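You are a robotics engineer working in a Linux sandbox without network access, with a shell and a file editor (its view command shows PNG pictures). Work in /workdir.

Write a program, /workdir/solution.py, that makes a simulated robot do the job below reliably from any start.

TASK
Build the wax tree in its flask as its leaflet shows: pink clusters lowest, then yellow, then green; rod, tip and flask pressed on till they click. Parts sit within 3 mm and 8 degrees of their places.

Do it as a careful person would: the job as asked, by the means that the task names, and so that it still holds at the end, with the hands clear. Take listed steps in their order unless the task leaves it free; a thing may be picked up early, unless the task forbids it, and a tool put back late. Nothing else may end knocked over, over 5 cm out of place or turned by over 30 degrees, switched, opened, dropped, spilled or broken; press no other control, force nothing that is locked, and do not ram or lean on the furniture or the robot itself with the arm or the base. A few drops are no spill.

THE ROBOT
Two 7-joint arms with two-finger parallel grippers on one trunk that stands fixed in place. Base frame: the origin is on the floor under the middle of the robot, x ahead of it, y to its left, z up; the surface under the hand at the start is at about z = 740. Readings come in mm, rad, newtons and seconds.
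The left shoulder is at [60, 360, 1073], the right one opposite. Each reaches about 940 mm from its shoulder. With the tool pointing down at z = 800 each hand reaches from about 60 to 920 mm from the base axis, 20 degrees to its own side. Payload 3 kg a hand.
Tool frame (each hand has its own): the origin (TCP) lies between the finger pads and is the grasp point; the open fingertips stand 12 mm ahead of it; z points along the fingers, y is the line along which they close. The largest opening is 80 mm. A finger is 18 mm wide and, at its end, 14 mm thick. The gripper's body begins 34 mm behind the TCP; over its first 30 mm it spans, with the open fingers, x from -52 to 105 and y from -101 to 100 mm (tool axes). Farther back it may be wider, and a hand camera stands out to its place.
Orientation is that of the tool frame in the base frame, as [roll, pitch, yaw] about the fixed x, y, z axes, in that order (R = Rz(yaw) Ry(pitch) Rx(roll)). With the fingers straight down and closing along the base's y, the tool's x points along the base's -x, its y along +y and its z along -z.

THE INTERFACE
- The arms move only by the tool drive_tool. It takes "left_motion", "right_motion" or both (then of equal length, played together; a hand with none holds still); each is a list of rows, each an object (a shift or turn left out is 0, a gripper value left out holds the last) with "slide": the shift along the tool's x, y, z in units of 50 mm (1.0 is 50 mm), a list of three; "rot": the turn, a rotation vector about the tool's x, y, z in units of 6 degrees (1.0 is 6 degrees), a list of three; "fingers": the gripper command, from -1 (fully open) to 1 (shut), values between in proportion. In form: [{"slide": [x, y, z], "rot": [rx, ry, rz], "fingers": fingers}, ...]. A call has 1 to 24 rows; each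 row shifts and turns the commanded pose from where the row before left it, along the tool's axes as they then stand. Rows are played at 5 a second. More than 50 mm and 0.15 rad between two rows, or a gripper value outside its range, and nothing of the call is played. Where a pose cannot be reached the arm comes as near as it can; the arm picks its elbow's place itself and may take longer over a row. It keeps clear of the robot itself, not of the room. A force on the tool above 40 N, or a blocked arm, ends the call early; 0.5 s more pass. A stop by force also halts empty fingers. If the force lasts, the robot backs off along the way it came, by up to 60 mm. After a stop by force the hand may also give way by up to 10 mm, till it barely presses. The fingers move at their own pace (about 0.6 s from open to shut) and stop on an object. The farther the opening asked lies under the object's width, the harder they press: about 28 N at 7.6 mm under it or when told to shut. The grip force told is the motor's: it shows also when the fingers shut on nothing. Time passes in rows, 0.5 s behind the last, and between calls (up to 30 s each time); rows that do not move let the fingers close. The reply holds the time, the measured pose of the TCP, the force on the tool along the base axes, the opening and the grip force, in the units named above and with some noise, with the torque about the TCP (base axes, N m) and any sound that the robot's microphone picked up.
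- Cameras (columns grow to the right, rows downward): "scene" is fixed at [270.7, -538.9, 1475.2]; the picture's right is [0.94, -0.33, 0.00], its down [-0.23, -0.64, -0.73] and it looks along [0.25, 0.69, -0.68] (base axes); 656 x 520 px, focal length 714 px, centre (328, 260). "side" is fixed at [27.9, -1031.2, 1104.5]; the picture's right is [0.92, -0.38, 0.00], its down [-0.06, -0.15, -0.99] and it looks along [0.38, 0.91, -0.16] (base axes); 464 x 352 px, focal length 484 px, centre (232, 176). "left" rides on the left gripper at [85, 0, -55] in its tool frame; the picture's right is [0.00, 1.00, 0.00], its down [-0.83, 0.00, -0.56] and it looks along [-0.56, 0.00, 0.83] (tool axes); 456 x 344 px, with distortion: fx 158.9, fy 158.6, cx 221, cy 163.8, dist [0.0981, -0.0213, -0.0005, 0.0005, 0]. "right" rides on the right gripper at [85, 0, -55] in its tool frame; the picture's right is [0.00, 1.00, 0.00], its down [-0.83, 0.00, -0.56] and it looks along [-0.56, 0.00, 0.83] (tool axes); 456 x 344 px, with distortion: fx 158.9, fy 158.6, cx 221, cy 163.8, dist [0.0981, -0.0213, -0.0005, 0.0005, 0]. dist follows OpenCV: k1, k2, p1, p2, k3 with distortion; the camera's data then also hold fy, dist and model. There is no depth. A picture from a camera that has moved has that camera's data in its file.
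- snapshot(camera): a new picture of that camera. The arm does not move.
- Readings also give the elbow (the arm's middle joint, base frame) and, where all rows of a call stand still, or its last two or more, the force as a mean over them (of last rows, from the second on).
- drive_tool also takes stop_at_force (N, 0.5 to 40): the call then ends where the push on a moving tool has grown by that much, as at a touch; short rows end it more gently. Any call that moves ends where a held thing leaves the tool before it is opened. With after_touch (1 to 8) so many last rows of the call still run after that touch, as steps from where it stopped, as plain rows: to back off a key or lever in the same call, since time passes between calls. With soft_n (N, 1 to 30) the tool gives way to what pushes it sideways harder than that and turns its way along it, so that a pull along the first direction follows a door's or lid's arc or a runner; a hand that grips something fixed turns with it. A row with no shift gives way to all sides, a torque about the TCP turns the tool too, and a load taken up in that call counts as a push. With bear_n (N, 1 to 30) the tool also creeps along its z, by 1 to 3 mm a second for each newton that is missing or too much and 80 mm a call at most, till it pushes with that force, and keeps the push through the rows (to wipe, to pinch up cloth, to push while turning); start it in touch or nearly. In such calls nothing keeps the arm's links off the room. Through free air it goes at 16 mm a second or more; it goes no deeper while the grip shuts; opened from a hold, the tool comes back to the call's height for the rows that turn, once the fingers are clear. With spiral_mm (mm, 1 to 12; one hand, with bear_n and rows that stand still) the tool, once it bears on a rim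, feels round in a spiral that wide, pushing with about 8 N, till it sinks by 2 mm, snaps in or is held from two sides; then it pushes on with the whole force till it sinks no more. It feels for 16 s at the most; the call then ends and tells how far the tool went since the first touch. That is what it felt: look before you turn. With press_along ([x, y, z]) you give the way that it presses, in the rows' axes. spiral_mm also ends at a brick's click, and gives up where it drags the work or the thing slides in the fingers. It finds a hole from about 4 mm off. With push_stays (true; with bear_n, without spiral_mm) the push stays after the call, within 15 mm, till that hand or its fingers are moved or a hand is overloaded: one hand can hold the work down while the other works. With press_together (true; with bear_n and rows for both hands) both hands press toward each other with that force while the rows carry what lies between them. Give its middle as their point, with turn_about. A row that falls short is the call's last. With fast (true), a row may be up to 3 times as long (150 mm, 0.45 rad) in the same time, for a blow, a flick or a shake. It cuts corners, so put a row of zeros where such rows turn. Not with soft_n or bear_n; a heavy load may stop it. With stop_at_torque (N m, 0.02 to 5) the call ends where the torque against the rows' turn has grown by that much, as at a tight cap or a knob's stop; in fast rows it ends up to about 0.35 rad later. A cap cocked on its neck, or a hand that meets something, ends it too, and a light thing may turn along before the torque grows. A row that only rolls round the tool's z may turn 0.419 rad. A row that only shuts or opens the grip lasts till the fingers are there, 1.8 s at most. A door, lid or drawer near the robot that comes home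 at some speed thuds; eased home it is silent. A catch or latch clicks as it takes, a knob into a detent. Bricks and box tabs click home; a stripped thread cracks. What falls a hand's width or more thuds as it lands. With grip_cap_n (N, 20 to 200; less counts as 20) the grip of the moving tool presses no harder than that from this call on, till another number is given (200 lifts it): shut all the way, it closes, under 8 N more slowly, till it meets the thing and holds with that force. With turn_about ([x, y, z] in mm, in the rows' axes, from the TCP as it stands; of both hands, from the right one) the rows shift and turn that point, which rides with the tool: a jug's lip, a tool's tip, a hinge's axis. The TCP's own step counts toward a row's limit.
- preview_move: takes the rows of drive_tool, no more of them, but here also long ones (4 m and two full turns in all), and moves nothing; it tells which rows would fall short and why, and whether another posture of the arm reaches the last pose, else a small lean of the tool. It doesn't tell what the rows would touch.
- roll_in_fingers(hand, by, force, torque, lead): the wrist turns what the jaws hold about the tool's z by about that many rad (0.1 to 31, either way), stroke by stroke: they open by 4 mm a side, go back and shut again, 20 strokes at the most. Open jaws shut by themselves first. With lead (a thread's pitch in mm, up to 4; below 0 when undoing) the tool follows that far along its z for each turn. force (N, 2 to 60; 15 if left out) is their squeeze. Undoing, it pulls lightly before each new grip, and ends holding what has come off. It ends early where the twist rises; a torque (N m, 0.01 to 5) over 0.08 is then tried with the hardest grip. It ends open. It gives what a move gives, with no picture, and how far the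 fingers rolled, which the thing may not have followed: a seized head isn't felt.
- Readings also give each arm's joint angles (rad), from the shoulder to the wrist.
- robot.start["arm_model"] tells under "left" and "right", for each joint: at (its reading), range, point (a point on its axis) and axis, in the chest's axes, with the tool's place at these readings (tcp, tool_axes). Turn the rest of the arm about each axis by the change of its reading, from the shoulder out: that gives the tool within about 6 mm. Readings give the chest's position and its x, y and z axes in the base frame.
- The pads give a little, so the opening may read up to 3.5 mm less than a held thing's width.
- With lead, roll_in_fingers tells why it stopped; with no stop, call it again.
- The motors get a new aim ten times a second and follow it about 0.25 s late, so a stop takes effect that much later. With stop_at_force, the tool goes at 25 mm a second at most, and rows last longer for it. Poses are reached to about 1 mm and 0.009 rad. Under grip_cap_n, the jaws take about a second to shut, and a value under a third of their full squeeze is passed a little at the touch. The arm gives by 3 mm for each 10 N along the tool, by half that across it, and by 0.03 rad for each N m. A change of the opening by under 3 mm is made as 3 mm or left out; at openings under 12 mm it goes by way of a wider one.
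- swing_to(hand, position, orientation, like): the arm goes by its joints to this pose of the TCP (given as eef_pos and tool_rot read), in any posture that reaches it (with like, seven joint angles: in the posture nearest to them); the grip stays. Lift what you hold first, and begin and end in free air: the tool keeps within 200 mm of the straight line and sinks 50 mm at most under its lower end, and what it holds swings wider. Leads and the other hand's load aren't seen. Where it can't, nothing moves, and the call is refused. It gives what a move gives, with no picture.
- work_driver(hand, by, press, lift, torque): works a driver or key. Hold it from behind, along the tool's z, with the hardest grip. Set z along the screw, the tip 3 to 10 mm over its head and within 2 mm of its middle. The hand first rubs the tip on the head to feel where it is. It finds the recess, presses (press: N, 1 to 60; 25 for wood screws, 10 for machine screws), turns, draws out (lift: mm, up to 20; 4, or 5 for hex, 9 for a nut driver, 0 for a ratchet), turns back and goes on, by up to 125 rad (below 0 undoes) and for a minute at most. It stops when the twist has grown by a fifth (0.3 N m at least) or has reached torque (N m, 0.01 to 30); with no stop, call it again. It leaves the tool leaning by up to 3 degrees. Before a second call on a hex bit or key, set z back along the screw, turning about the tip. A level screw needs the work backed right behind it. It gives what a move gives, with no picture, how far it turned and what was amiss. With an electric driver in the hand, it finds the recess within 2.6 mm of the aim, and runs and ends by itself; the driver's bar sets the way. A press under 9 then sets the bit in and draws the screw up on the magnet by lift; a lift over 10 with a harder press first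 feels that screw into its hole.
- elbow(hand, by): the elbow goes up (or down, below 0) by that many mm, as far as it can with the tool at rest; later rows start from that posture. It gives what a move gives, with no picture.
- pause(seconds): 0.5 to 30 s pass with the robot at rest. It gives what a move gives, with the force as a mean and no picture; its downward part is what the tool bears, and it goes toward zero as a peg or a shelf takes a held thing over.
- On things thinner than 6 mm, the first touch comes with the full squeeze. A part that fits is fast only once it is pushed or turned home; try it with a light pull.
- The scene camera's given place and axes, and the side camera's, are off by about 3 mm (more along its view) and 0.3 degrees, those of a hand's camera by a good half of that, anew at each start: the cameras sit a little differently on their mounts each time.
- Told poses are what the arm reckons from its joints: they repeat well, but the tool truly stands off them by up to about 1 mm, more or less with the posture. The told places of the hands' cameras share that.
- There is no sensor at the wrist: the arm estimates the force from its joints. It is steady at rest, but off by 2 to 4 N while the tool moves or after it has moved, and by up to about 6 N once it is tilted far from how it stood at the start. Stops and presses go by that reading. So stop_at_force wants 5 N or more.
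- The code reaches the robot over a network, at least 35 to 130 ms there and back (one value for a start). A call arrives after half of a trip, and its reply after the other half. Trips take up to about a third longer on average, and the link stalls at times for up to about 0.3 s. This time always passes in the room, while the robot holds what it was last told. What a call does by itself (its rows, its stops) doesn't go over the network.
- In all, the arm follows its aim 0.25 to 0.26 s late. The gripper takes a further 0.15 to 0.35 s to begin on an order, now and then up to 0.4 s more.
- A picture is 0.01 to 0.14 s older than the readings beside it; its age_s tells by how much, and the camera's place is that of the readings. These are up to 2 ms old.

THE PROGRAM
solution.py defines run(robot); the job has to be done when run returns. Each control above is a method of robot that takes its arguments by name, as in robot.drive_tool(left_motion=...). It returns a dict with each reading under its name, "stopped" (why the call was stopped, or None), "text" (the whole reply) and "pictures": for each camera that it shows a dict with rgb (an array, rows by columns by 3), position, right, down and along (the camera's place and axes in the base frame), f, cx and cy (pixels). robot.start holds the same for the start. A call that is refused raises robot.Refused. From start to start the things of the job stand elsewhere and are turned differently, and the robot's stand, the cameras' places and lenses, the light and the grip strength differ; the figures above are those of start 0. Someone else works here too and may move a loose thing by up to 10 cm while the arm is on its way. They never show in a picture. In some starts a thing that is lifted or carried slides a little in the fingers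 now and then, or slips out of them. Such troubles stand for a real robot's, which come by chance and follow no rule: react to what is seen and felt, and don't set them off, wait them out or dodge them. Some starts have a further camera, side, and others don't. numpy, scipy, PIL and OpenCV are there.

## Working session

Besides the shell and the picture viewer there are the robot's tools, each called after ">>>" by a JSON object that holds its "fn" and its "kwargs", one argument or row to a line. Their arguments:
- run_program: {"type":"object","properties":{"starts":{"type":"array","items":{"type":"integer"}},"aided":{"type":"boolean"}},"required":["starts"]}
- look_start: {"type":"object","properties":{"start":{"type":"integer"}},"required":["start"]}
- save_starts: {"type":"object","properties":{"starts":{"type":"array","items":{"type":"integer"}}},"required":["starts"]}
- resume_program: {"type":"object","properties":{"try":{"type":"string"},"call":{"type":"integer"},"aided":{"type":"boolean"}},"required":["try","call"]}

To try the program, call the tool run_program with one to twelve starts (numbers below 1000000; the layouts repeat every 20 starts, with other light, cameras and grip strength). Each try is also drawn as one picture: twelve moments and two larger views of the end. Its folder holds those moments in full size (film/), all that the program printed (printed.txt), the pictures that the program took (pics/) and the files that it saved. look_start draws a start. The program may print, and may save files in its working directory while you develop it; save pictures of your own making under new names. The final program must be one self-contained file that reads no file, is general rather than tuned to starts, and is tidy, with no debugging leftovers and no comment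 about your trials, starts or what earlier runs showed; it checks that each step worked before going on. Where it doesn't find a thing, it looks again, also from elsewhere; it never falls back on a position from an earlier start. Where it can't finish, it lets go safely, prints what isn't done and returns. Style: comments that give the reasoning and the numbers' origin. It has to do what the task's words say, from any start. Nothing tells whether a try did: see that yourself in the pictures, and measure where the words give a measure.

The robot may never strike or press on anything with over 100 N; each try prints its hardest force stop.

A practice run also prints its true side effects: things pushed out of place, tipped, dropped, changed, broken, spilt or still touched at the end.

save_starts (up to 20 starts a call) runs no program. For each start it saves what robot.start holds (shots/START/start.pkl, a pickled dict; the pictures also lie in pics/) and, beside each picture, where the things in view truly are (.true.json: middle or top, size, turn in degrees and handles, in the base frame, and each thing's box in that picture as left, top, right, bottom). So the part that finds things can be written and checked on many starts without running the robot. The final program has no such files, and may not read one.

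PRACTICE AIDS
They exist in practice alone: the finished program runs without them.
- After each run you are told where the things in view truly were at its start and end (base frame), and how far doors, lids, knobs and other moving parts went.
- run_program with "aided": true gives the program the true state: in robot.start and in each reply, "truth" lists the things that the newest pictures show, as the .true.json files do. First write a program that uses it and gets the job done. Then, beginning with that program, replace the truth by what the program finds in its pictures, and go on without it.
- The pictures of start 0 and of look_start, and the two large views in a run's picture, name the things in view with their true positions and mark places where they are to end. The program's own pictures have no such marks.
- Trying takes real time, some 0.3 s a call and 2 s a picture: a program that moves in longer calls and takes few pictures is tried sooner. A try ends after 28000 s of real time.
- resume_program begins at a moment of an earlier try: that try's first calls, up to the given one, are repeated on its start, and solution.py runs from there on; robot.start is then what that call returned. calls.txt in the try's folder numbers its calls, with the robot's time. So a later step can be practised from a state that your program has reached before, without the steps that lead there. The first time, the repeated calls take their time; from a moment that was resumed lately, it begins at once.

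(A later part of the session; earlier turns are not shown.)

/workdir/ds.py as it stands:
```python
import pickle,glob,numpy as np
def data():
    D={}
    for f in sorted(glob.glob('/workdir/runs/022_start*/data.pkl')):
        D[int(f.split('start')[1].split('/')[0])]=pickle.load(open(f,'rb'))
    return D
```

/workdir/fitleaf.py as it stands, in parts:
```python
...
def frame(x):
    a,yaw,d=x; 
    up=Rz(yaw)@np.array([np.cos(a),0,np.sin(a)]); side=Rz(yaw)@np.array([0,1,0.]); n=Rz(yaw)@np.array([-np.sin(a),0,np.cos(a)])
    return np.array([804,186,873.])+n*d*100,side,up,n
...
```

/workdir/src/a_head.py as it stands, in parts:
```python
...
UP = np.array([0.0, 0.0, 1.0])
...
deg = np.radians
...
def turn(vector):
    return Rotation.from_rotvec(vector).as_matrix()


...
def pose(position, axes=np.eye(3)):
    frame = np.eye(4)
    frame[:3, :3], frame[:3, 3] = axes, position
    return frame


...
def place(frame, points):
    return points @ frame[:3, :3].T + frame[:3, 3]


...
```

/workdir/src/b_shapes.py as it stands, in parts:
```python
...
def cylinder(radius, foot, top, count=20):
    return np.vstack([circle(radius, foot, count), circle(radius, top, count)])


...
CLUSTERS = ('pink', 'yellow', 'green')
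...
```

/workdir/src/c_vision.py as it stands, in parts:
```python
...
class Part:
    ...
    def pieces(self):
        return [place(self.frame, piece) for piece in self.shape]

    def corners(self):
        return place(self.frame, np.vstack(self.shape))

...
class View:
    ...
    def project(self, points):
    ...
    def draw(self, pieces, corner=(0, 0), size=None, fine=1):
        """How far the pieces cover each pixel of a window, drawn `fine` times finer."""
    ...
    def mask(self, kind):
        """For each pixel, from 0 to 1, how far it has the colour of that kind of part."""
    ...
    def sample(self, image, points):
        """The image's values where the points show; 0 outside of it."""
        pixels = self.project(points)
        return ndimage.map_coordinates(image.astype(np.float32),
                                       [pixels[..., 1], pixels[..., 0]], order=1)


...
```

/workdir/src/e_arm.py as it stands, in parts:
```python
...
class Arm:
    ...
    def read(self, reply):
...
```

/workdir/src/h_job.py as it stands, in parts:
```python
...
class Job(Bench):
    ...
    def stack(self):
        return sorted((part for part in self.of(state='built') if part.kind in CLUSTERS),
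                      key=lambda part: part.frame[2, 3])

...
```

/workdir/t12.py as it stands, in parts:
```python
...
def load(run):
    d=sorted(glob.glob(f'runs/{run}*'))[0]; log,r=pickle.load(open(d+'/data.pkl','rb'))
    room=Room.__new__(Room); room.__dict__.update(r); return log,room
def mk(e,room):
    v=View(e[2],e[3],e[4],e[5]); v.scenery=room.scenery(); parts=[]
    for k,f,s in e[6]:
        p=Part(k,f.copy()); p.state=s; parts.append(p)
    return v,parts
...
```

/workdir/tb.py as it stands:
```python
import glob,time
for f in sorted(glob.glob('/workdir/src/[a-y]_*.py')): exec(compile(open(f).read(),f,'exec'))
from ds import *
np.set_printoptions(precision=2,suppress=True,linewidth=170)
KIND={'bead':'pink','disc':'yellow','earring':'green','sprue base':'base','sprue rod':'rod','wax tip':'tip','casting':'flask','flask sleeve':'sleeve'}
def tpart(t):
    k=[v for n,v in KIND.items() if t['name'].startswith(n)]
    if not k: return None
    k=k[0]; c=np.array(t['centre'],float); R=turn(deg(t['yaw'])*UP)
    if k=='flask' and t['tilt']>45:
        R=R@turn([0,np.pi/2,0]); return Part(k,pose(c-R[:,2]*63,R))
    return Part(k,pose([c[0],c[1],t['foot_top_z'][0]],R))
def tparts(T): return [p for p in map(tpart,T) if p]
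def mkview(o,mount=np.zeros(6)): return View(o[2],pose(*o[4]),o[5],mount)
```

```bash
cd /workdir; cat src/h_job.py src/z_dev.py e2.py t12.py
```

```text
# ------------------------------------------------------------------------------------------- job
# Heights of the parts' feet in the finished tree, and how deep each goes into or over its seat.
ROD_SEAT = FLASK_SEAT = 6.0                 # over the table: the floor of the base
COLLAR = 14.0                               # over the rod's foot: where the lowest hub rests
TIP_SEAT = ROD_LENGTH - 8.0                 # over the rod's foot
SLEEVE_SEAT = FLASK_LENGTH - 12.0           # over the flask's foot
LEVELS = ['pink'] * 2 + ['yellow'] * 2 + ['green'] * 4


class Job(Bench):
    """The leaflet's steps. Each can be begun anew after a Retry."""

    def built(self, kind):
        return self.of(kind, 'built')[0]

    def stack(self):
        return sorted((part for part in self.of(state='built') if part.kind in CLUSTERS),
                      key=lambda part: part.frame[2, 3])

    def suits(self, foot):
        """Whether the hand can work at a tree there from all sides, and still take every part."""
        things = self.room.things
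        for yaw in YAWS[:12:2]:
            tools = [pose(foot + 85 * UP, hand_axes(yaw + half)) for half in (0, np.pi)]
            if all(clearance(self.left, tool, 80, {}, self.room, things) < 10 for tool in tools):
                return False
        tops = np.vstack([things, cylinder(37, 0, 16) + foot, cylinder(24, 60, 108) + foot,
                          circle(8, 124) + foot])
        return all(any(grip_gap(arm, grip, self.room, tops) > 3
                       for arm in (self.left, self.right) for grip in grips(part))
                   for part in self.of(state='loose') if part.kind not in ('base', 'rod')
                   and np.linalg.norm(part.middle() - foot) < 250)

    def set_base(self):
        if not self.of('base'):
            raise Retry('the base is not in view')
        if not self.suits(self.of('base')[0].frame[:3, 3]):
            self.fetch('base')
            self.put_down(self.left, self.suits)
        self.of('base')[0].state = 'built'

    def bring(self, frames):
        """Carries the held part to above the best of these frames, which is returned."""
        frame = self.setting(self.left, frames, self.of(state='built'))
        if frame is None:
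            raise Retry('the hand has no room at the tree')
        self.travel(self.left, self.left.carrying(frame))
        return frame

    def rod_top(self, views, free):
        """The rod's frame by the views of its upper end, which is what the parts must meet."""
        rod = self.built('rod')
        bare = SHAPES['rod'][2 + len(self.stack()):]
        rest = Part('rod', rod.frame, SHAPES['rod'][1:2] + bare[:-5])    # red too, so it is masked
        return self.measure(Part('rod', rod.frame, bare[-6:]), views, free, 4,
                            [rest] + [part for part in self.parts if part is not rod])

    def view_of_tree(self, tools):
        """A view from the best of these poses near the tree."""
        arm = self.left
        tool = self.best_pose(arm, tools, self.tops())
        if tool is None:
            raise Retry('the hand has no room at the tree')
        self.travel(arm, tool)
        arm.jaws(80)
        arm.go(tool, stop_at_force=TOUCH)
        return self.look(arm)

    def look_at_tree(self):
        """A view along each of the tree's axes, with the fingers astride the rod's end."""
        spot = self.built('rod').frame[:3, 3] + (ROD_LENGTH - 5) * UP
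        axis = self.axis() if self.stack() else deg(45)
        sides = [[pose(spot, hand_axes(axis + side + half)) for half in (0, np.pi)] for side in (0, np.pi / 2)]
        sides.sort(key=lambda tools: -abs(tools[0][:3, 0] @ self.left.tool[:3, 0]))
        return [self.view_of_tree(tools) for tools in sides]

    def top_view(self):
        lens = self.built('rod').frame[:3, 3] + (ROD_LENGTH + 60) * UP
        return self.view_of_tree([pose(lens, hand_axes(yaw)) @ pose([-85, 0, 55]) for yaw in YAWS])

    def twist(self, part, angle):
        """Pinches a cluster on the rod and turns it, and with it those that rest on it.
        To reach a low one, the hand leans so far that the rod passes its palm."""
        arm, width, middle = self.left, SPANS[part.kind][0], part.frame[:3, 3] + 5 * UP
        tops = self.tops(self.stack())
        for pitches in ((0,), (40, 45, 50), (-45, -55)):
            tools = [pose(middle, hand_axes(yaw_of(part.frame) + side, deg(pitch))) @ pose([0, 0, -7])
                     for side in (np.pi / 2, -np.pi / 2) for pitch in pitches]
            tool = self.best_pose(arm, tools, tops, width + 9)
            if tool is not None:
                break
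        else:
            raise Retry(f'the hand has no room to turn the {part.kind}')
        self.travel(arm, tool)
        arm.jaws(width + 9)
        arm.go(shifted(tool, 15 * UP), within=0.8, stop_at_force=TOUCH)
        arm.go(tool, 8, within=0.6, stop_at_force=TOUCH)
        if arm.pinch(width):
            start = shifted(arm.tool, -middle)
            arm.slide(pose(middle, turn(angle * UP)) @ start, stop_at_force=TOUCH)
            for above in self.stack()[self.stack().index(part):]:
                above.frame = above.frame @ pose(0 * UP, turn(angle * UP))
        arm.jaws(width + 10)
        arm.go(shifted(arm.tool, 30 * UP), 10)

    def follow_rod(self, views):
        rod = self.built('rod')
        frame = self.rod_top(views, 'xyz')
        self.shift_tree((frame - rod.frame)[:3, 3])
        rod.frame = frame

    def check_approach(self):
        """A last look from over the tree: neither it nor the part in the hand may have moved."""
        view = self.look(self.left)
        self.check_load(view)
        if distance(self.rod_top([view], 'xy'), self.built('rod').frame) > 3:
            raise Retry('the tree has been moved')

    def press(self, frame, depth, click=True):
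        """Lowers the held part `depth` into its seat and presses till it clicks."""
        arm, (part,) = self.left, self.left.load
        arm.go(arm.carrying(frame, depth + 2), within=0.5, stop_at_force=TOUCH)
        arm.clicked = False
        # Push fits take 5 to 25 N, and the arm gives by 3 mm for each 10 N.
        for force in (10, 20, 30, 36) if click else (8,):
            arm.slide(arm.carrying(frame, -3 - 0.3 * force), 2, stop_at_force=force)
            if arm.clicked:
                break
        if not (arm.clicked if click else part.frame[2, 3] - frame[2, 3] < 3):
            raise Retry(f'the {part.kind} did not go home')
        self.shift_tree((part.frame - frame)[:3, 3])
        part.frame = pose([*part.frame[:2, 3], frame[2, 3]], frame[:3, :3])
        self.release(arm, 'built')

    def press_rod(self):
        arm, rod, base = self.left, self.fetch('rod'), self.built('base')
        frame = self.bring(turned(base.frame[:3, 3] + ROD_SEAT * UP))
        views = [self.look(arm)]
        base.frame = self.measure(base, views, 'xy', 8)
        arm.go(arm.carrying(pose(base.frame[:3, 3], frame[:3, :3]), 50), stop_at_force=TOUCH)
        views.append(self.look(arm))
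        base.frame = self.measure(base, views, 'xy', 3)
        seen = self.measure(rod, views[1:], 'z', 8)
        if distance(seen, rod.frame) > 3:       # it has slid, and cannot be put down and taken anew
            arm.load[rod] = np.linalg.inv(arm.tool) @ seen
        self.press(pose(base.frame[:3, 3] + ROD_SEAT * UP, frame[:3, :3]), 10)
        self.follow_rod(self.look_at_tree())

    def thread(self, level):
        """Puts a cluster over the rod's end and lets it slide home.

        The palm would not pass the rod anyway, and a cluster that is led down rubs on the rod,
        which shakes those below out of line. Only the first is led as far as the palm allows.
        """
        arm, part, stack = self.left, self.fetch(LEVELS[level]), self.stack()
        foot, rest = self.built('rod').frame[:3, 3], COLLAR + level * HUB
        yaws = self.axis() + level * np.pi / 2 + np.array([0, np.pi]) if stack else YAWS
        frame = self.bring(turned(foot + (ROD_LENGTH - 10) * UP, yaws))
        self.check_approach()
        arm.go(arm.carrying(frame, 13), within=0.5, stop_at_force=TOUCH)
        arm.go(arm.carrying(frame), 3, within=1.5, stop_at_force=TOUCH)
        self.check_load(self.look(arm), 5)      # had it missed the rod, that would have pushed it
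        if not stack:
            arm.go(arm.carrying(frame, -33), 4, within=1.5, stop_at_force=TOUCH)
        part.frame = pose(foot + rest * UP, frame[:3, :3])
        self.release(arm, 'built')
        self.follow_rod(self.look_at_tree())

    def axis(self):
        """The yaw of the lowest cluster's axis, as a mean over all clusters on the rod."""
        yaws = np.array([yaw_of(part.frame) - level * np.pi / 2 for level, part in enumerate(self.stack())])
        return yaws[0] + wrap(yaws - yaws[0], np.pi).mean()

    def press_tip(self):
        self.fetch('tip')
        axes = self.bring(turned(self.built('rod').frame[:3, 3] + TIP_SEAT * UP))[:3, :3]
        self.check_approach()
        self.press(pose(self.built('rod').frame[:3, 3] + TIP_SEAT * UP, axes), 8)
        tip = self.built('tip')
        self.shift_tree((self.measure(tip, self.look_at_tree(), 'xyz', 3) - tip.frame)[:3, 3])

    def press_flask(self):
        self.fetch('flask')
        base = self.built('base')
        frame = self.bring(turned(base.frame[:3, 3] + FLASK_SEAT * UP))
        self.measure(base, [self.look(self.left)], 'xy', 3)
        self.press(frame, 10)

    def set_sleeve(self):
        self.fetch('sleeve')
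        frame = self.bring(turned(self.built('flask').frame[:3, 3] + SLEEVE_SEAT * UP))
        self.check_load(self.look(self.left))
        self.press(frame, 12, click=False)
        self.measure(self.built('sleeve'), [self.look(self.left)], 'z', 2)

    def recover(self):
        """Gets the hands clear and empty and finds everything anew. The rod cannot be put down."""
        for arm in (self.left, self.right):
            if arm.load and arm.opening < arm.gripped_at - 2:       # the jaws have run on: it is gone
                self.release(arm, 'loose')
            self.rise(arm)
            if any(part.kind != 'rod' for part in arm.load):
                self.put_down(arm)
        self.survey()

    def steps(self):
        """(name, action) in the leaflet's order."""
        clusters = [(f'cluster {level + 1} ({kind})', lambda level=level: self.thread(level))
                    for level, kind in enumerate(LEVELS)]
        return [('base', self.set_base), ('rod', self.press_rod), *clusters, ('tip', self.press_tip),
                ('flask', self.press_flask), ('sleeve', self.set_sleeve)]


def run(robot):
    job = Job(robot)
    todo, tries = job.steps(), 0
    try:
        job.survey()
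        while todo:
            name, step = todo[0]
            try:
                if tries:
                    job.recover()
                step()
                todo, tries = todo[1:], 0
            except Retry as trouble:
                print(f'{name}: {trouble}')
                tries += 1
                if tries > 5:
                    raise Unfinished(f'the {name} failed {tries} times') from trouble
        print('The tree stands in its flask.')
    except Unfinished as trouble:
        print(f'Not done: {", ".join(name for name, _ in todo)}; {trouble}.')


# ======== dev instrumentation
import pickle, time, traceback
np.set_printoptions(precision=1, suppress=True, linewidth=200)
KIND = {'bead': 'pink', 'disc': 'yellow', 'earring': 'green', 'sprue base': 'base', 'sprue rod': 'rod', 'wax tip': 'tip', 'casting': 'flask', 'flask sleeve': 'sleeve'}
G = dict(truth=[], n=0, t=0, log=[], maxtries=None)
def P(*a): print('[%d %.0fs]' % (G['n'], G['t']), *a)
def true_of(part, frame=None):
    m = Part(part.kind, part.frame if frame is None else frame).middle()
    c = [t for t in G['truth'] if any(t['name'].startswith(n) and k == part.kind for n, k in KIND.items())]
    if not c: return ''
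    t = min(c, key=lambda t: np.linalg.norm(m - t['centre']))
    f = part.frame if frame is None else frame
    lying = part.kind == 'flask' and abs(f[2, 2]) < .5
    dz = m[2] - t['centre'][2] if lying else f[2, 3] - t['foot_top_z'][0]
    dy = np.degrees(wrap(yaw_of(f) - deg(t['yaw']), np.pi)) if part.kind in CLUSTERS else 0
    return 'err %.1f %.1f %.1f yaw %.1f tilt %s' % (*(m - t['centre'])[:2], dz, dy, t['tilt'])
class Spy:
    def __init__(self, robot): self._r = robot; self.start = robot.start; self.Refused = robot.Refused
    def __getattr__(self, name):
        def call(**k):
            G['n'] += 1
            r = getattr(self._r, name)(**k)
            if r.get('truth'): G['truth'] = r['truth']
            if 'time' in r: G['t'] = r['time']
            if r.get('stopped'): P('STOP', name, str(r['stopped'])[:110], r.get('left_eef_pos'), r.get('left_ft_force'))
            for line in r['text'].splitlines():
                if line.startswith('heard'): P(line)
            return r
        return call
_look = Bench.look
def look(self, arm):
    v = _look(self, arm)
    for p, hold in arm.load.items():
        c = [t for t in G['truth'] if any(t['name'].startswith(n) and k == p.kind for n, k in KIND.items())]
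        if c:
            m = Part(p.kind, p.frame, SHAPES[p.kind]).middle(); t = min(c, key=lambda t: np.linalg.norm(m - t['centre']))
            P('  INHAND', p.kind, (t['centre'] - m) @ arm.tool[:3, :3], 'tilt', t['tilt'], arm.opening, arm.squeeze)
    G['log'].append((G['n'], arm.side, v.picture, arm.tool.copy(), arm.opening, arm.mount.copy(), [(p.kind, p.frame.copy(), p.state) for p in self.parts], G['truth'])); return v
Bench.look = look
_fit = fit
def fit(part, views, others, free='xyw', reach=6.0):
    G['ov'] = _fit(part, views, others, free, reach); G['fr'] = part.frame; return G['ov']
_measure = Bench.measure
def measure(self, part, views, free, reach=6.0, others=None):
    try: return _measure(self, part, views, free, reach, others)
    finally:
        ov = G['ov'] or -1
        if not G.get('quiet') or ov < .6:
            P('  meas', part.kind, part.state, free, 'ov %.2f' % ov, 'd', (G['fr'] - part.frame)[:3, 3], 'rot', np.degrees(turn_of(G['fr'][:3, :3] @ part.frame[:3, :3].T)), true_of(part, G['fr']))
Bench.measure = measure
_inspect = Bench.inspect
def inspect(self, view):
    G['quiet'] = True
    try: _inspect(self, view)
    finally: G['quiet'] = False
Bench.inspect = inspect
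_pick = Bench.take
def pick(self, arm, part, grip):
    P('PICK', arm.side, part.kind, part.middle(), 'cost %.0f w %.1f' % (grip.cost, grip.width), 'z', grip.tool()[:3, 2].round(2).tolist())
    _pick(self, arm, part, grip); P('  holds', arm.opening, arm.squeeze)
Bench.take = pick
_rel = Bench.release
def release(self, arm, state):
    part, = arm.load; P('RELEASE', part.kind, state, 'tcp', arm.tool[:3, 3], 'grip', arm.opening, arm.squeeze); _rel(self, arm, state)
Bench.release = release
_survey = Bench.survey
def survey(self):
    _survey(self); P('SURVEY', len(self.parts), 'missing', [k for k in KIT if len(self.of(k)) < KIT[k]], 'left', self.room.left, 'ceil', self.ceiling(self.left), self.ceiling(self.right))
Bench.survey = survey
_run = run
_init = Job.__init__
def init(self, robot): _init(self, robot); G['job'] = self
Job.__init__ = init
def run(robot):
    import io, contextlib
    t0 = time.process_time(); buf = io.StringIO()
    with contextlib.redirect_stdout(buf):
        try: _run(Spy(robot))
        except Exception: print(traceback.format_exc())
    open('log.txt', 'w').write(buf.getvalue())
    lines = buf.getvalue().splitlines()
    print('\n'.join(l[:130] for l in (lines[-40:] if G.get('all') else [l for l in lines if not l.startswith('[')][-8:])))
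    P('cpu %.0f' % (time.process_time() - t0))
    room = G['job'].room
    pickle.dump((G['log'], room and room.__dict__), open('data.pkl', 'wb'))
G['all']=False
import random
def true_errors(self):
    foot=self.built('rod').frame[:2,3]
    T=sorted((t for t in G['truth'] if 'cluster' in t['name'] and np.linalg.norm(np.array(t['centre'][:2])-foot)<6),key=lambda t:t['centre'][2])
    for p,t in zip(self.stack(),T):
        p.frame=pose(p.frame[:3,3],turn((yaw_of(p.frame)+wrap(deg(t['yaw'])-yaw_of(p.frame),np.pi))*UP))
    st=self.stack()
    return [wrap(yaw_of(p.frame)-yaw_of(st[0].frame)-i*np.pi/2,np.pi) for i,p in enumerate(st)]
def top(self):
    self.top_view(); e=true_errors(self); P('TOP',np.degrees(e).round()); return e
def fix(self):
    for _ in range(4):
        e=top(self); bad=[i for i,x in enumerate(e) if abs(x)>deg(3.5)]
        if not bad: return
        P('TWIST',bad[0],np.degrees(-e[bad[0]]).round()); self.twist(self.stack()[bad[0]],-e[bad[0]])
_thread=Job.thread
def thread(self,level):
    _thread(self,level)
    try:
        fix(self)
        if level and random.random()<(0.25 if level<4 else 0.5):
            i=level-(level>1 and random.random()<.3); a=random.choice((-1,1))*random.uniform(4,20)
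            P('TWIST on purpose',i,round(a)); self.twist(self.stack()[i],deg(a)); fix(self)
    except Retry as e: P('twist trouble',e)
Job.thread=thread
_tip=Job.press_tip
def press_tip(self): _tip(self); top(self)
Job.press_tip=press_tip
# single-view fits started from the truth, errors in tool axes
import sys
exec(open('tb.py').read())
KIND={'bead':'pink','disc':'yellow','earring':'green'}
def load(run):
    d=sorted(glob.glob(f'runs/{run}*'))[0]; log,r=pickle.load(open(d+'/data.pkl','rb'))
    room=Room.__new__(Room); room.__dict__.update(r); return log,room
def mk(e,room):
    v=View(e[2],e[3],e[4],e[5]); v.scenery=room.scenery(); parts=[]
    for k,f,s in e[6]:
        p=Part(k,f.copy()); p.state=s; parts.append(p)
    return v,parts
def truth(e,p):
    c=[t for t in e[7] if KIND.get(t['name'].split()[0])==p.kind]
    if not c: return None
    t=min(c,key=lambda t:np.linalg.norm(p.middle()-t['centre']))
    return t if np.linalg.norm(p.middle()-t['centre'])<6 else None
if __name__=='__main__':
  for run in sys.argv[1:]:
    log,room=load(run); res={}
    print(run,'mount',log[-1][5][:3].round(2),np.degrees(log[-1][5][3:]).round(2))
    for e in log:
        if e[3][2,2]>-0.999 or not e[5].any(): continue
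        for i,(k,f,s) in enumerate(e[6]):
            if k not in CLUSTERS or s=='built' or np.linalg.norm((f-e[3])[:2,3])>6: continue
            v,parts=mk(e,room); p=parts[i]; t=truth(e,p)
            if t is None or t['tilt']>1: continue
            h=e[3][2,3]-740
            tag=('air' if h>50 else 'grip') if s=='held' else ('high' if h>80 else 'low')
            prior=(p.frame[:2,3]-t['centre'][:2])@e[3][:2,:2]; pz=p.frame[2,3]-t['foot_top_z'][0]
            p.frame=pose([*t['centre'][:2],t['foot_top_z'][0]],turn(deg(t['yaw'])*UP)); f0=p.frame.copy()
            if fit(p,[v],parts,'xyw',3) is None: continue
            d=(p.frame-f0)[:2,3]
            res.setdefault(tag,[]).append([*(d@e[3][:2,:2]),*d,np.degrees(wrap(yaw_of(p.frame)-yaw_of(f0))),*prior,pz])
    for tag in ('high','low','grip','air'):
        a=np.array(res[tag]); print('  %-5s n %2d toolx,tooly,wx,wy,yaw,priorx,priory,priorz'%(tag,len(a)),np.median(a,0).round(1),'sd',a.std(0).round(1))
```

```bash
cd /workdir; cat tb.py lk2.py; ls runs/037*; grep -h "\] TOP\|TWIST" runs/037_start0/log.txt | head -60
```

```text
import glob,time
for f in sorted(glob.glob('/workdir/src/[a-y]_*.py')): exec(compile(open(f).read(),f,'exec'))
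from ds import *
np.set_printoptions(precision=2,suppress=True,linewidth=170)
KIND={'bead':'pink','disc':'yellow','earring':'green','sprue base':'base','sprue rod':'rod','wax tip':'tip','casting':'flask','flask sleeve':'sleeve'}
def tpart(t):
    k=[v for n,v in KIND.items() if t['name'].startswith(n)]
    if not k: return None
    k=k[0]; c=np.array(t['centre'],float); R=turn(deg(t['yaw'])*UP)
    if k=='flask' and t['tilt']>45:
        R=R@turn([0,np.pi/2,0]); return Part(k,pose(c-R[:,2]*63,R))
    return Part(k,pose([c[0],c[1],t['foot_top_z'][0]],R))
def tparts(T): return [p for p in map(tpart,T) if p]
def mkview(o,mount=np.zeros(6)): return View(o[2],pose(*o[4]),o[5],mount)
# lk2.py RUN n1,n2.. cols scale x0 y0 x1 y1 : raw crops with a pixel grid
import sys,glob,pickle,cv2,numpy as np
d=sorted(glob.glob(f'runs/{sys.argv[1]}*'))[0]; log,room=pickle.load(open(d+'/data.pkl','rb'))
ns=[int(x) for x in sys.argv[2].split(',')]; cols=int(sys.argv[3]); sc=int(sys.argv[4]); x0,y0,x1,y1=map(int,sys.argv[5:9])
ims=[]
for n in ns:
    e=min(log,key=lambda e:abs(e[0]-n)); im=cv2.resize(np.ascontiguousarray(e[2]['rgb'][y0:y1,x0:x1,::-1]),None,fx=sc,fy=sc,interpolation=cv2.INTER_CUBIC)
    im[::10*sc,::3]=255; im[::3,::10*sc]=255
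    cv2.putText(im,str(e[0]),(4,14),0,.5,(0,255,255),1); ims.append(im)
while len(ims)%cols: ims.append(ims[0]*0)
cv2.imwrite('v/a.png',np.vstack([np.hstack(ims[i:i+cols]) for i in range(0,len(ims),cols)]))
runs/037_start0:
calls.txt
data.pkl
film
film.png
log.txt
pics
printed.txt
solution.py

runs/037_start1:
calls.txt
data.pkl
film
film.png
log.txt
pics
printed.txt
solution.py

runs/037_start2:
calls.txt
data.pkl
film
film.png
log.txt
pics
printed.txt
solution.py

runs/037_start4:
calls.txt
data.pkl
film
film.png
log.txt
pics
printed.txt
solution.py

runs/037_start5:
calls.txt
data.pkl
film
film.png
log.txt
pics
printed.txt
solution.py

runs/037_start6:
calls.txt
data.pkl
film
film.png
log.txt
pics
printed.txt
solution.py
[107 156s] TOP [0.]
[151 220s] TOP [0. 6.]
[151 220s] TWIST 1 -6.0
[175 256s] TOP [0. 1.]
[254 381s] TOP [  0.   3. -42.]
[254 381s] TWIST 2 42.0
[274 414s] TOP [0. 3. 0.]
[318 478s] TOP [0. 3. 0. 1.]
[360 541s] TOP [0. 3. 0. 1. 1.]
[404 605s] TOP [0. 3. 0. 1. 1. 7.]
[404 605s] TWIST 5 -7.0
[428 641s] TOP [ 0.  3. -1.  1.  1.  0.]
[471 703s] TOP [ 0.  3. -1.  1.  1.  0.  2.]
[471 703s] TWIST on purpose 5 -6
[498 741s] TOP [ 0.  3. -1.  1.  1. -6. -4.]
[498 741s] TWIST 5 6.0
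[520 774s] TOP [ 0.  2. -1.  0.  0. -1.  1.]
[587 887s] TOP [ 0.  2. -2.  0.  0. -1.  1.  0.]
[631 954s] TOP [ 0.  2. -1. -1.  0. -2.  0.  0.]
```

```bash
cd /workdir; python3 lk2.py 037_start0 107,151,274,318,360,404,471,587,631 3 3 150 0 290 130
```

```text
(no output)
```

View /workdir/v/a.png

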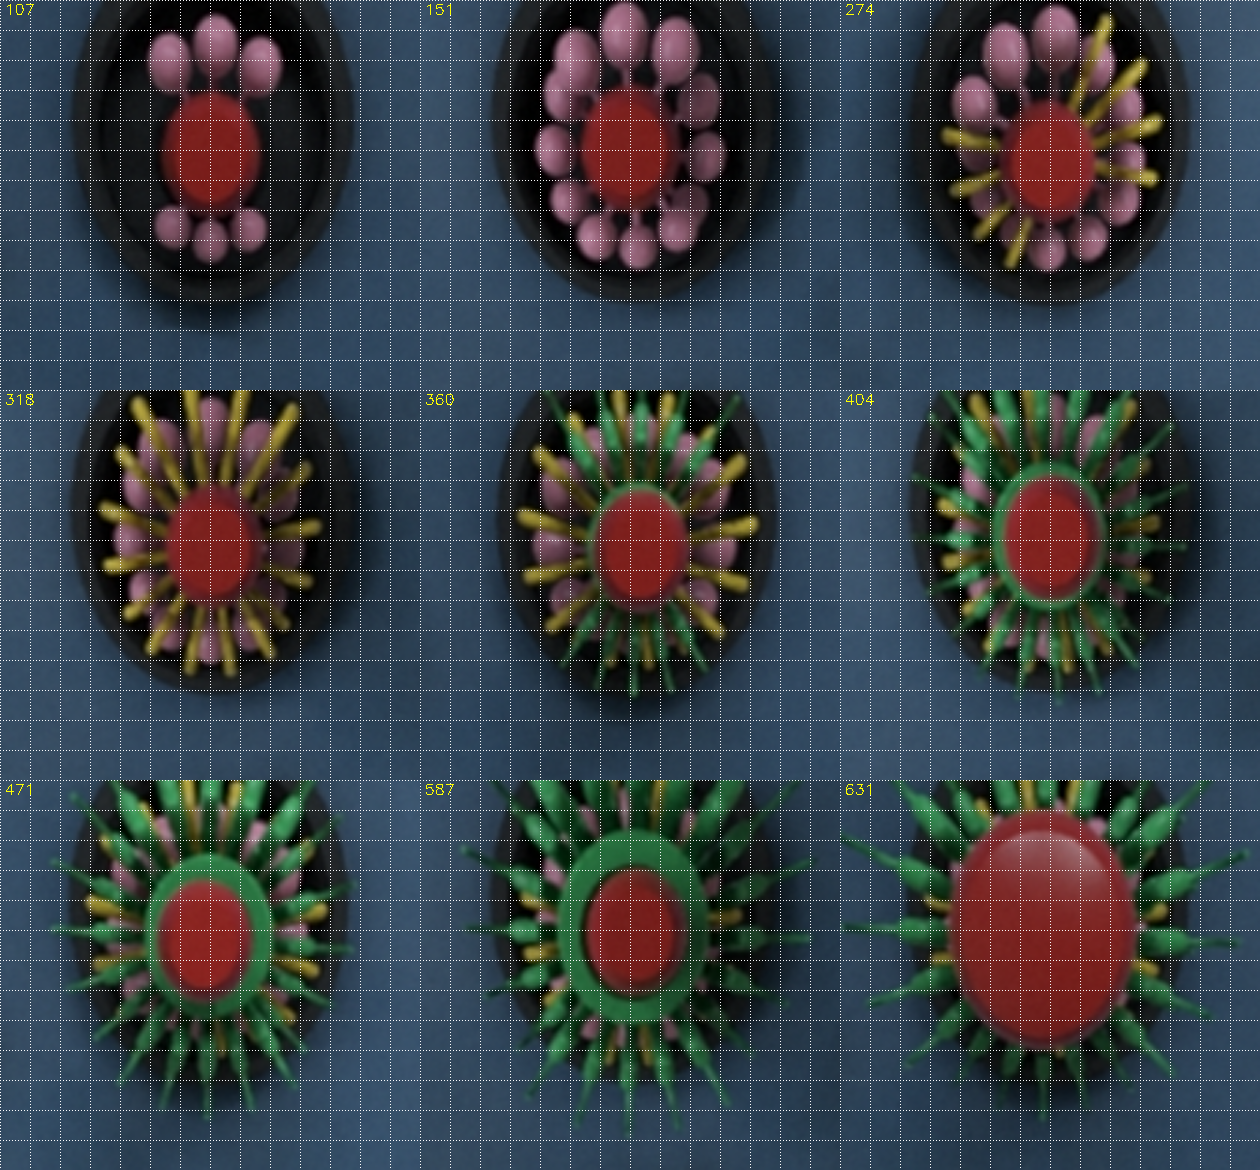

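```bash
cd /workdir; cat > t16.py <<'E'
# collects top views with truth from run 037
exec(open('t12.py').read().split("if __name__")[0])
import re
def tops(run):
    log,room=load(run); out=[]
    d=sorted(glob.glob(f'runs/{run}*'))[0]
    ns=[int(m) for m in re.findall(r'\[(\d+) \d+s\] TOP',open(d+'/log.txt').read())]
    for i,e in enumerate(log):
        if e[0] in ns:
            foot=[f for k,f,s in e[6] if k=='rod'][0][:2,3]
            T=sorted((t for t in e[7] if 'cluster' in t['name'] and np.linalg.norm(np.array(t['centre'][:2])-foot)<6),key=lambda t:t['centre'][2])
            out.append((run,e,room,T,log[max(i-2,0):i]))
    return out
ALL=sum((tops(f'037_start{s}') for s in (0,1,4,5,6)),[])
if __name__=='__main__':
    print(len(ALL)); ims=[]
    for run,e,room,T,_ in ALL[::5][:12]:
        v,parts=mk(e,room); st=sorted((p for p in parts if p.state=='built' and p.kind in CLUSTERS),key=lambda p:p.frame[2,3])
        for p,t in zip(st,T): p.frame=pose(p.frame[:3,3],turn(deg(t['yaw'])*UP))
        k=st[-1].kind
        a=np.s_[0:130,150:290]
        dr=v.draw([pc for p in st if p.kind==k for pc in p.pieces()],fine=4)
        im=np.hstack([v.picture['rgb'][a][...,::-1],(np.stack([dr[a],v.mask(k)[a],v.mask(k)[a]],-1)*255).astype(np.uint8)])
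        ims.append(cv2.resize(im,None,fx=2,fy=2,interpolation=cv2.INTER_CUBIC))
    while len(ims)%3: ims.append(ims[0]*0)
    cv2.imwrite('v/a.png',np.vstack([np.hstack(ims[i:i+3]) for i in range(0,len(ims),3)]))
E
python3 t16.py
```

```text
64
```

View /workdir/v/a.png

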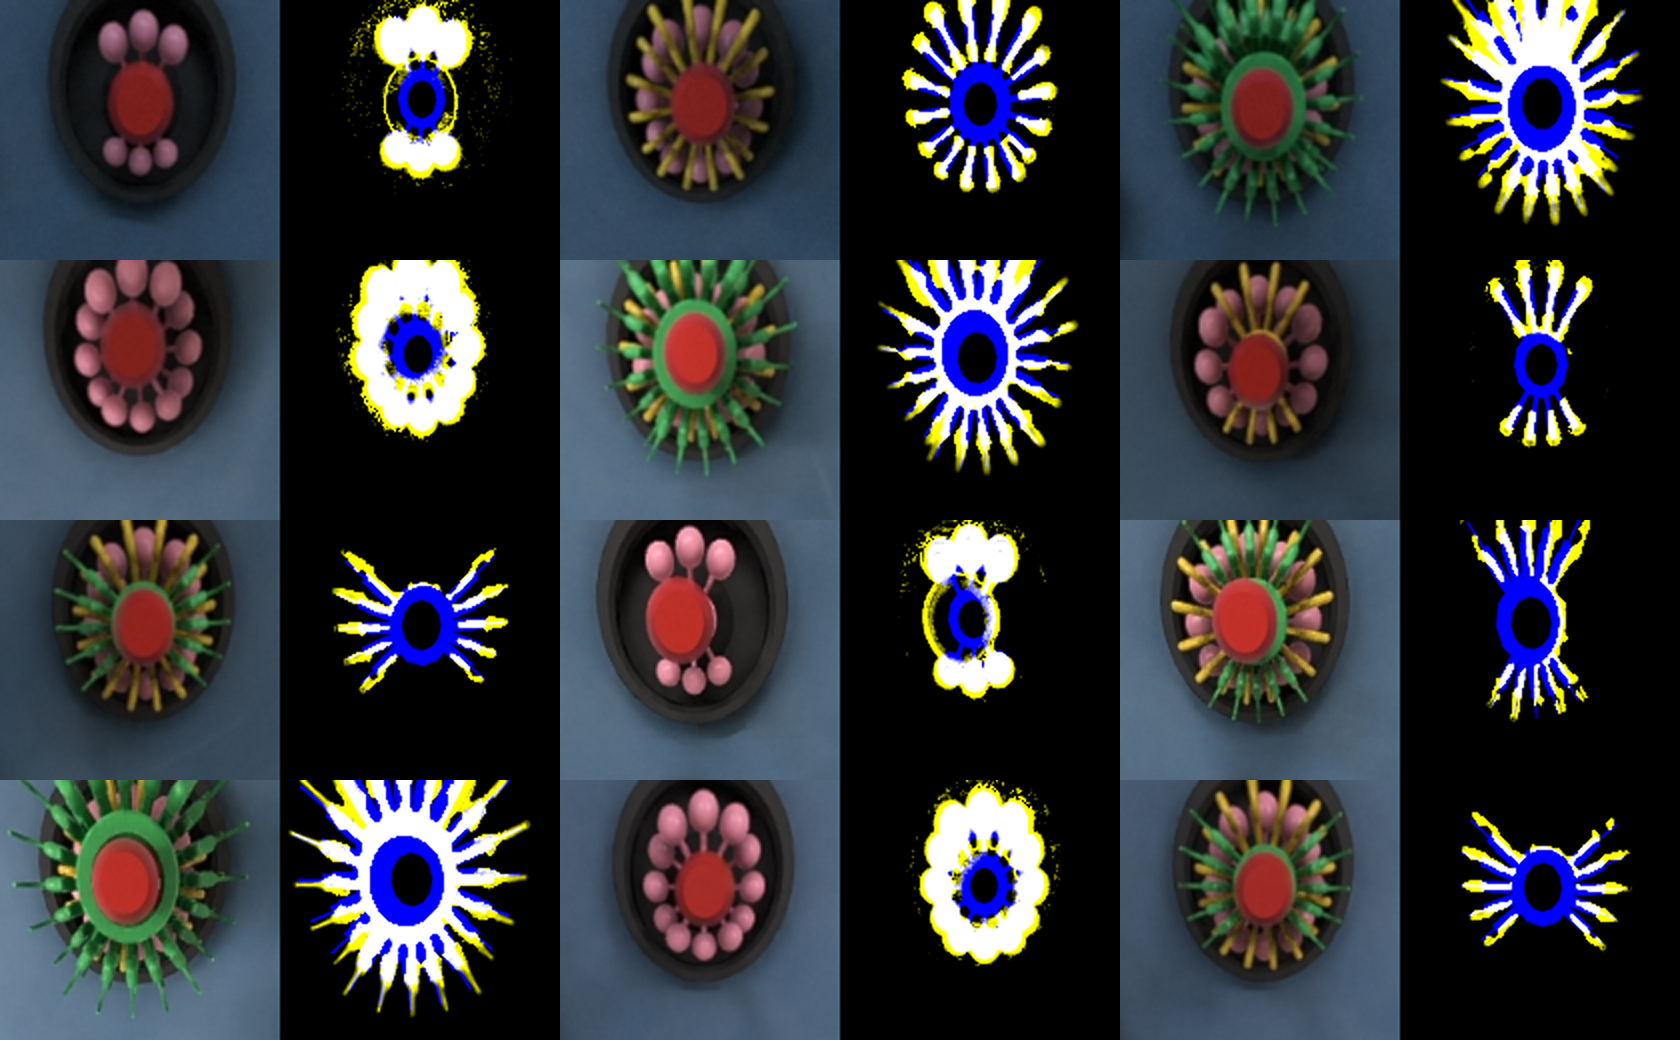

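```bash
cd /workdir; cat > t17.py <<'E'
exec(open('t16.py').read().split("if __name__=='__main__':\n    print")[0])
def spokes(view,part,others,offs,blur=1.0):
    """correlation for each turn"""
    px=view.project(cylinder(26,0,11)+part.frame[:3,3])
    corner=np.clip(px.min(0),0,view.size-2).astype(int); end=np.clip(px.max(0),corner+2,view.size).astype(int); size=end-corner
    area=np.s_[corner[1]:end[1],corner[0]:end[0]]
    z=part.frame[2,3]
    hide=[pc for o in others if o is not part and o.kind!=part.kind and o.corners()[:,2].max()>z+12 for pc in o.pieces()]
    kin=[pc for o in others if o is not part and o.kind==part.kind for pc in o.pieces()]
    known=1-np.clip(cv2.dilate(view.draw(hide,corner,size,3),np.ones((3,3))),0,1)
    known=known*view.open[area]
    kin=view.draw(kin,corner,size,3)
    glow=(view.mask(part.kind)*np.exp(view.shade))[area]*known
    # even out the light: shadows
    if EVEN:
        loc=cv2.GaussianBlur(glow*glow,(0,0),EVEN)/(cv2.GaussianBlur(glow,(0,0),EVEN)+1e-2); glow=glow/(loc+0.15*glow.max())
    hp=lambda a:(cv2.GaussianBlur(a,(0,0),blur)-HP*cv2.GaussianBlur(a,(0,0),4)).ravel()
    g=hp(glow); out=[]
    for o in offs:
        f=part.frame@pose(0*UP,turn(o*UP))
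        d=hp(np.maximum(view.draw([place(f,pc) for pc in part.shape],corner,size,3),kin)*known)
        out.append(d@g/np.sqrt((d@d)*(g@g)+1e-9))
    return np.array(out)
EVEN=float(sys.argv[1]); HP=float(sys.argv[2])
res={}
for run,e,room,T,_ in ALL:
    v,parts=mk(e,room); built=[p for p in parts if p.state=='built' and p.kind!='base']
    st=sorted((p for p in built if p.kind in CLUSTERS),key=lambda p:p.frame[2,3])
    for p,t in zip(st,T): p.frame=pose(p.frame[:3,3],turn(deg(t['yaw'])*UP))
    line=[]
    for dep,p in enumerate(st[::-1]):
        offs=np.arange(-90,90,1.5) if dep==0 else np.arange(-9,9.1,1.5)
        c=spokes(v,p,built,deg(offs)); i=c.argmax()
        j=np.clip(i,1,len(c)-2); b=offs[j]+1.5*np.clip(.5*(c[j-1]-c[j+1])/(c[j-1]-2*c[j]+c[j+1]-1e-9),-1,1)
        res.setdefault((p.kind,dep),[]).append(b)
        if dep==0:
            far=c[np.abs(offs)>8].max(); res.setdefault(('margin',p.kind),[]).append(c[np.abs(offs)<4].max()-far);res.setdefault(('corr',p.kind),[]).append(c.max())
for k in sorted(res,key=str):
    a=np.array(res[k]); print(k,len(a),'med %.2f sd %.2f min %.2f max %.2f'%(np.median(a),a.std(),a.min(),a.max()))
E
(time python3 t17.py 0 0 > /tmp/o1) & python3 t17.py 8 1 > /tmp/o2; wait; paste /tmp/o1 /tmp/o2
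```

```text
('corr', 'green') 38 med 0.74 sd 0.05 min 0.60 max 0.83	('corr', 'green') 38 med 0.52 sd 0.08 min 0.29 max 0.64
('corr', 'pink') 12 med 0.92 sd 0.01 min 0.91 max 0.95	('corr', 'pink') 12 med 0.72 sd 0.04 min 0.63 max 0.77
('corr', 'yellow') 14 med 0.85 sd 0.03 min 0.78 max 0.89	('corr', 'yellow') 14 med 0.79 sd 0.06 min 0.65 max 0.85
('green', 0) 38 med 0.15 sd 5.87 min -36.29 max 1.97	('green', 0) 38 med 0.81 sd 25.33 min -37.70 max 54.33
('green', 1) 29 med -0.02 sd 0.82 min -2.39 max 1.36	('green', 1) 29 med -0.03 sd 0.77 min -1.63 max 1.96
('green', 2) 21 med 0.59 sd 2.99 min -7.81 max 9.00	('green', 2) 21 med -0.11 sd 2.21 min -7.12 max 2.31
('green', 3) 12 med 1.14 sd 3.06 min -2.03 max 8.55	('green', 3) 12 med -0.25 sd 2.34 min -4.32 max 5.38
('margin', 'green') 38 med 0.02 sd 0.03 min -0.01 max 0.11	('margin', 'green') 38 med -0.01 sd 0.04 min -0.07 max 0.08
('margin', 'pink') 12 med 0.04 sd 0.03 min 0.03 max 0.10	('margin', 'pink') 12 med 0.17 sd 0.07 min 0.13 max 0.33
('margin', 'yellow') 14 med 0.14 sd 0.05 min 0.08 max 0.22	('margin', 'yellow') 14 med 0.12 sd 0.05 min 0.07 max 0.19
('pink', 0) 12 med 0.01 sd 0.39 min -0.58 max 0.79	('pink', 0) 12 med -0.12 sd 0.41 min -0.90 max 0.66
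('pink', 1) 14 med -0.25 sd 0.60 min -1.22 max 0.70	('pink', 1) 14 med -0.10 sd 0.53 min -1.04 max 0.62
('pink', 2) 14 med 0.19 sd 0.89 min -1.83 max 1.70	('pink', 2) 14 med 0.11 sd 0.75 min -1.94 max 1.04
('pink', 3) 16 med 0.04 sd 1.07 min -2.11 max 1.73	('pink', 3) 16 med 0.13 sd 0.99 min -2.08 max 1.26
('pink', 4) 17 med 0.51 sd 2.53 min -4.39 max 4.32	('pink', 4) 17 med 0.21 sd 2.34 min -4.07 max 4.10
('pink', 5) 17 med 0.22 sd 2.22 min -2.74 max 6.18	('pink', 5) 17 med -0.32 sd 2.11 min -2.89 max 5.50
('pink', 6) 21 med -0.10 sd 4.70 min -9.00 max 7.97	('pink', 6) 21 med -0.31 sd 4.63 min -9.00 max 7.95
('pink', 7) 12 med -2.92 sd 4.71 min -8.62 max 5.62	('pink', 7) 12 med -2.75 sd 4.56 min -8.70 max 5.62
('yellow', 0) 14 med 0.07 sd 0.60 min -1.47 max 1.11	('yellow', 0) 14 med 0.08 sd 0.56 min -1.36 max 1.08
('yellow', 1) 16 med -0.21 sd 0.48 min -1.64 max 0.42	('yellow', 1) 16 med -0.21 sd 0.40 min -1.24 max 0.46
('yellow', 2) 17 med 0.05 sd 0.60 min -1.54 max 1.01	('yellow', 2) 17 med -0.02 sd 0.58 min -1.31 max 1.11
('yellow', 3) 17 med 0.03 sd 0.79 min -1.54 max 1.56	('yellow', 3) 17 med -0.10 sd 0.64 min -1.17 max 0.97
('yellow', 4) 21 med 0.19 sd 0.96 min -2.05 max 1.80	('yellow', 4) 21 med -0.03 sd 1.08 min -1.63 max 2.44
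('yellow', 5) 12 med 0.37 sd 0.85 min -0.99 max 1.76	('yellow', 5) 12 med 0.12 sd 0.77 min -1.14 max 1.44
real	0m9.362s
user	0m9.041s
sys	0m0.253s
```

```bash
cd /workdir; cat > t18.py <<'E'
exec(open('t16.py').read().split("if __name__=='__main__':\n    print")[0])
ims=[]
for run,e,room,T,_ in ALL:
    v,parts=mk(e,room); built=[p for p in parts if p.state=='built' and p.kind!='base']
    st=sorted((p for p in built if p.kind in CLUSTERS),key=lambda p:p.frame[2,3])
    for p,t in zip(st,T): p.frame=pose(p.frame[:3,3],turn(deg(t['yaw'])*UP))
    p=st[-1]
    if p.kind!='green' or len(st)<6: continue
    th=deg(np.arange(-90,270,.5)); r=np.arange(26,8,-.25)[:,None]
    pts=place(p.frame,np.stack([r*np.cos(th),r*np.sin(th),3.7+0*r*th],-1))
    im=np.stack([v.sample(v.picture['rgb'][...,c],pts) for c in (2,1,0)],-1).clip(0,255).astype(np.uint8)
    im[::8,::6]=255
    cv2.putText(im,'%s %d %d'%(run[-1],e[0],len(st)),(2,10),0,.35,(0,255,255),1); ims.append(im)
print(len(ims)); ims=ims[:28]
while len(ims)%2: ims.append(ims[0]*0)
cv2.imwrite('v/a.png',np.vstack([np.hstack(ims[i:i+2]) for i in range(0,len(ims),2)]))
E
python3 t18.py
```

```text
29
```

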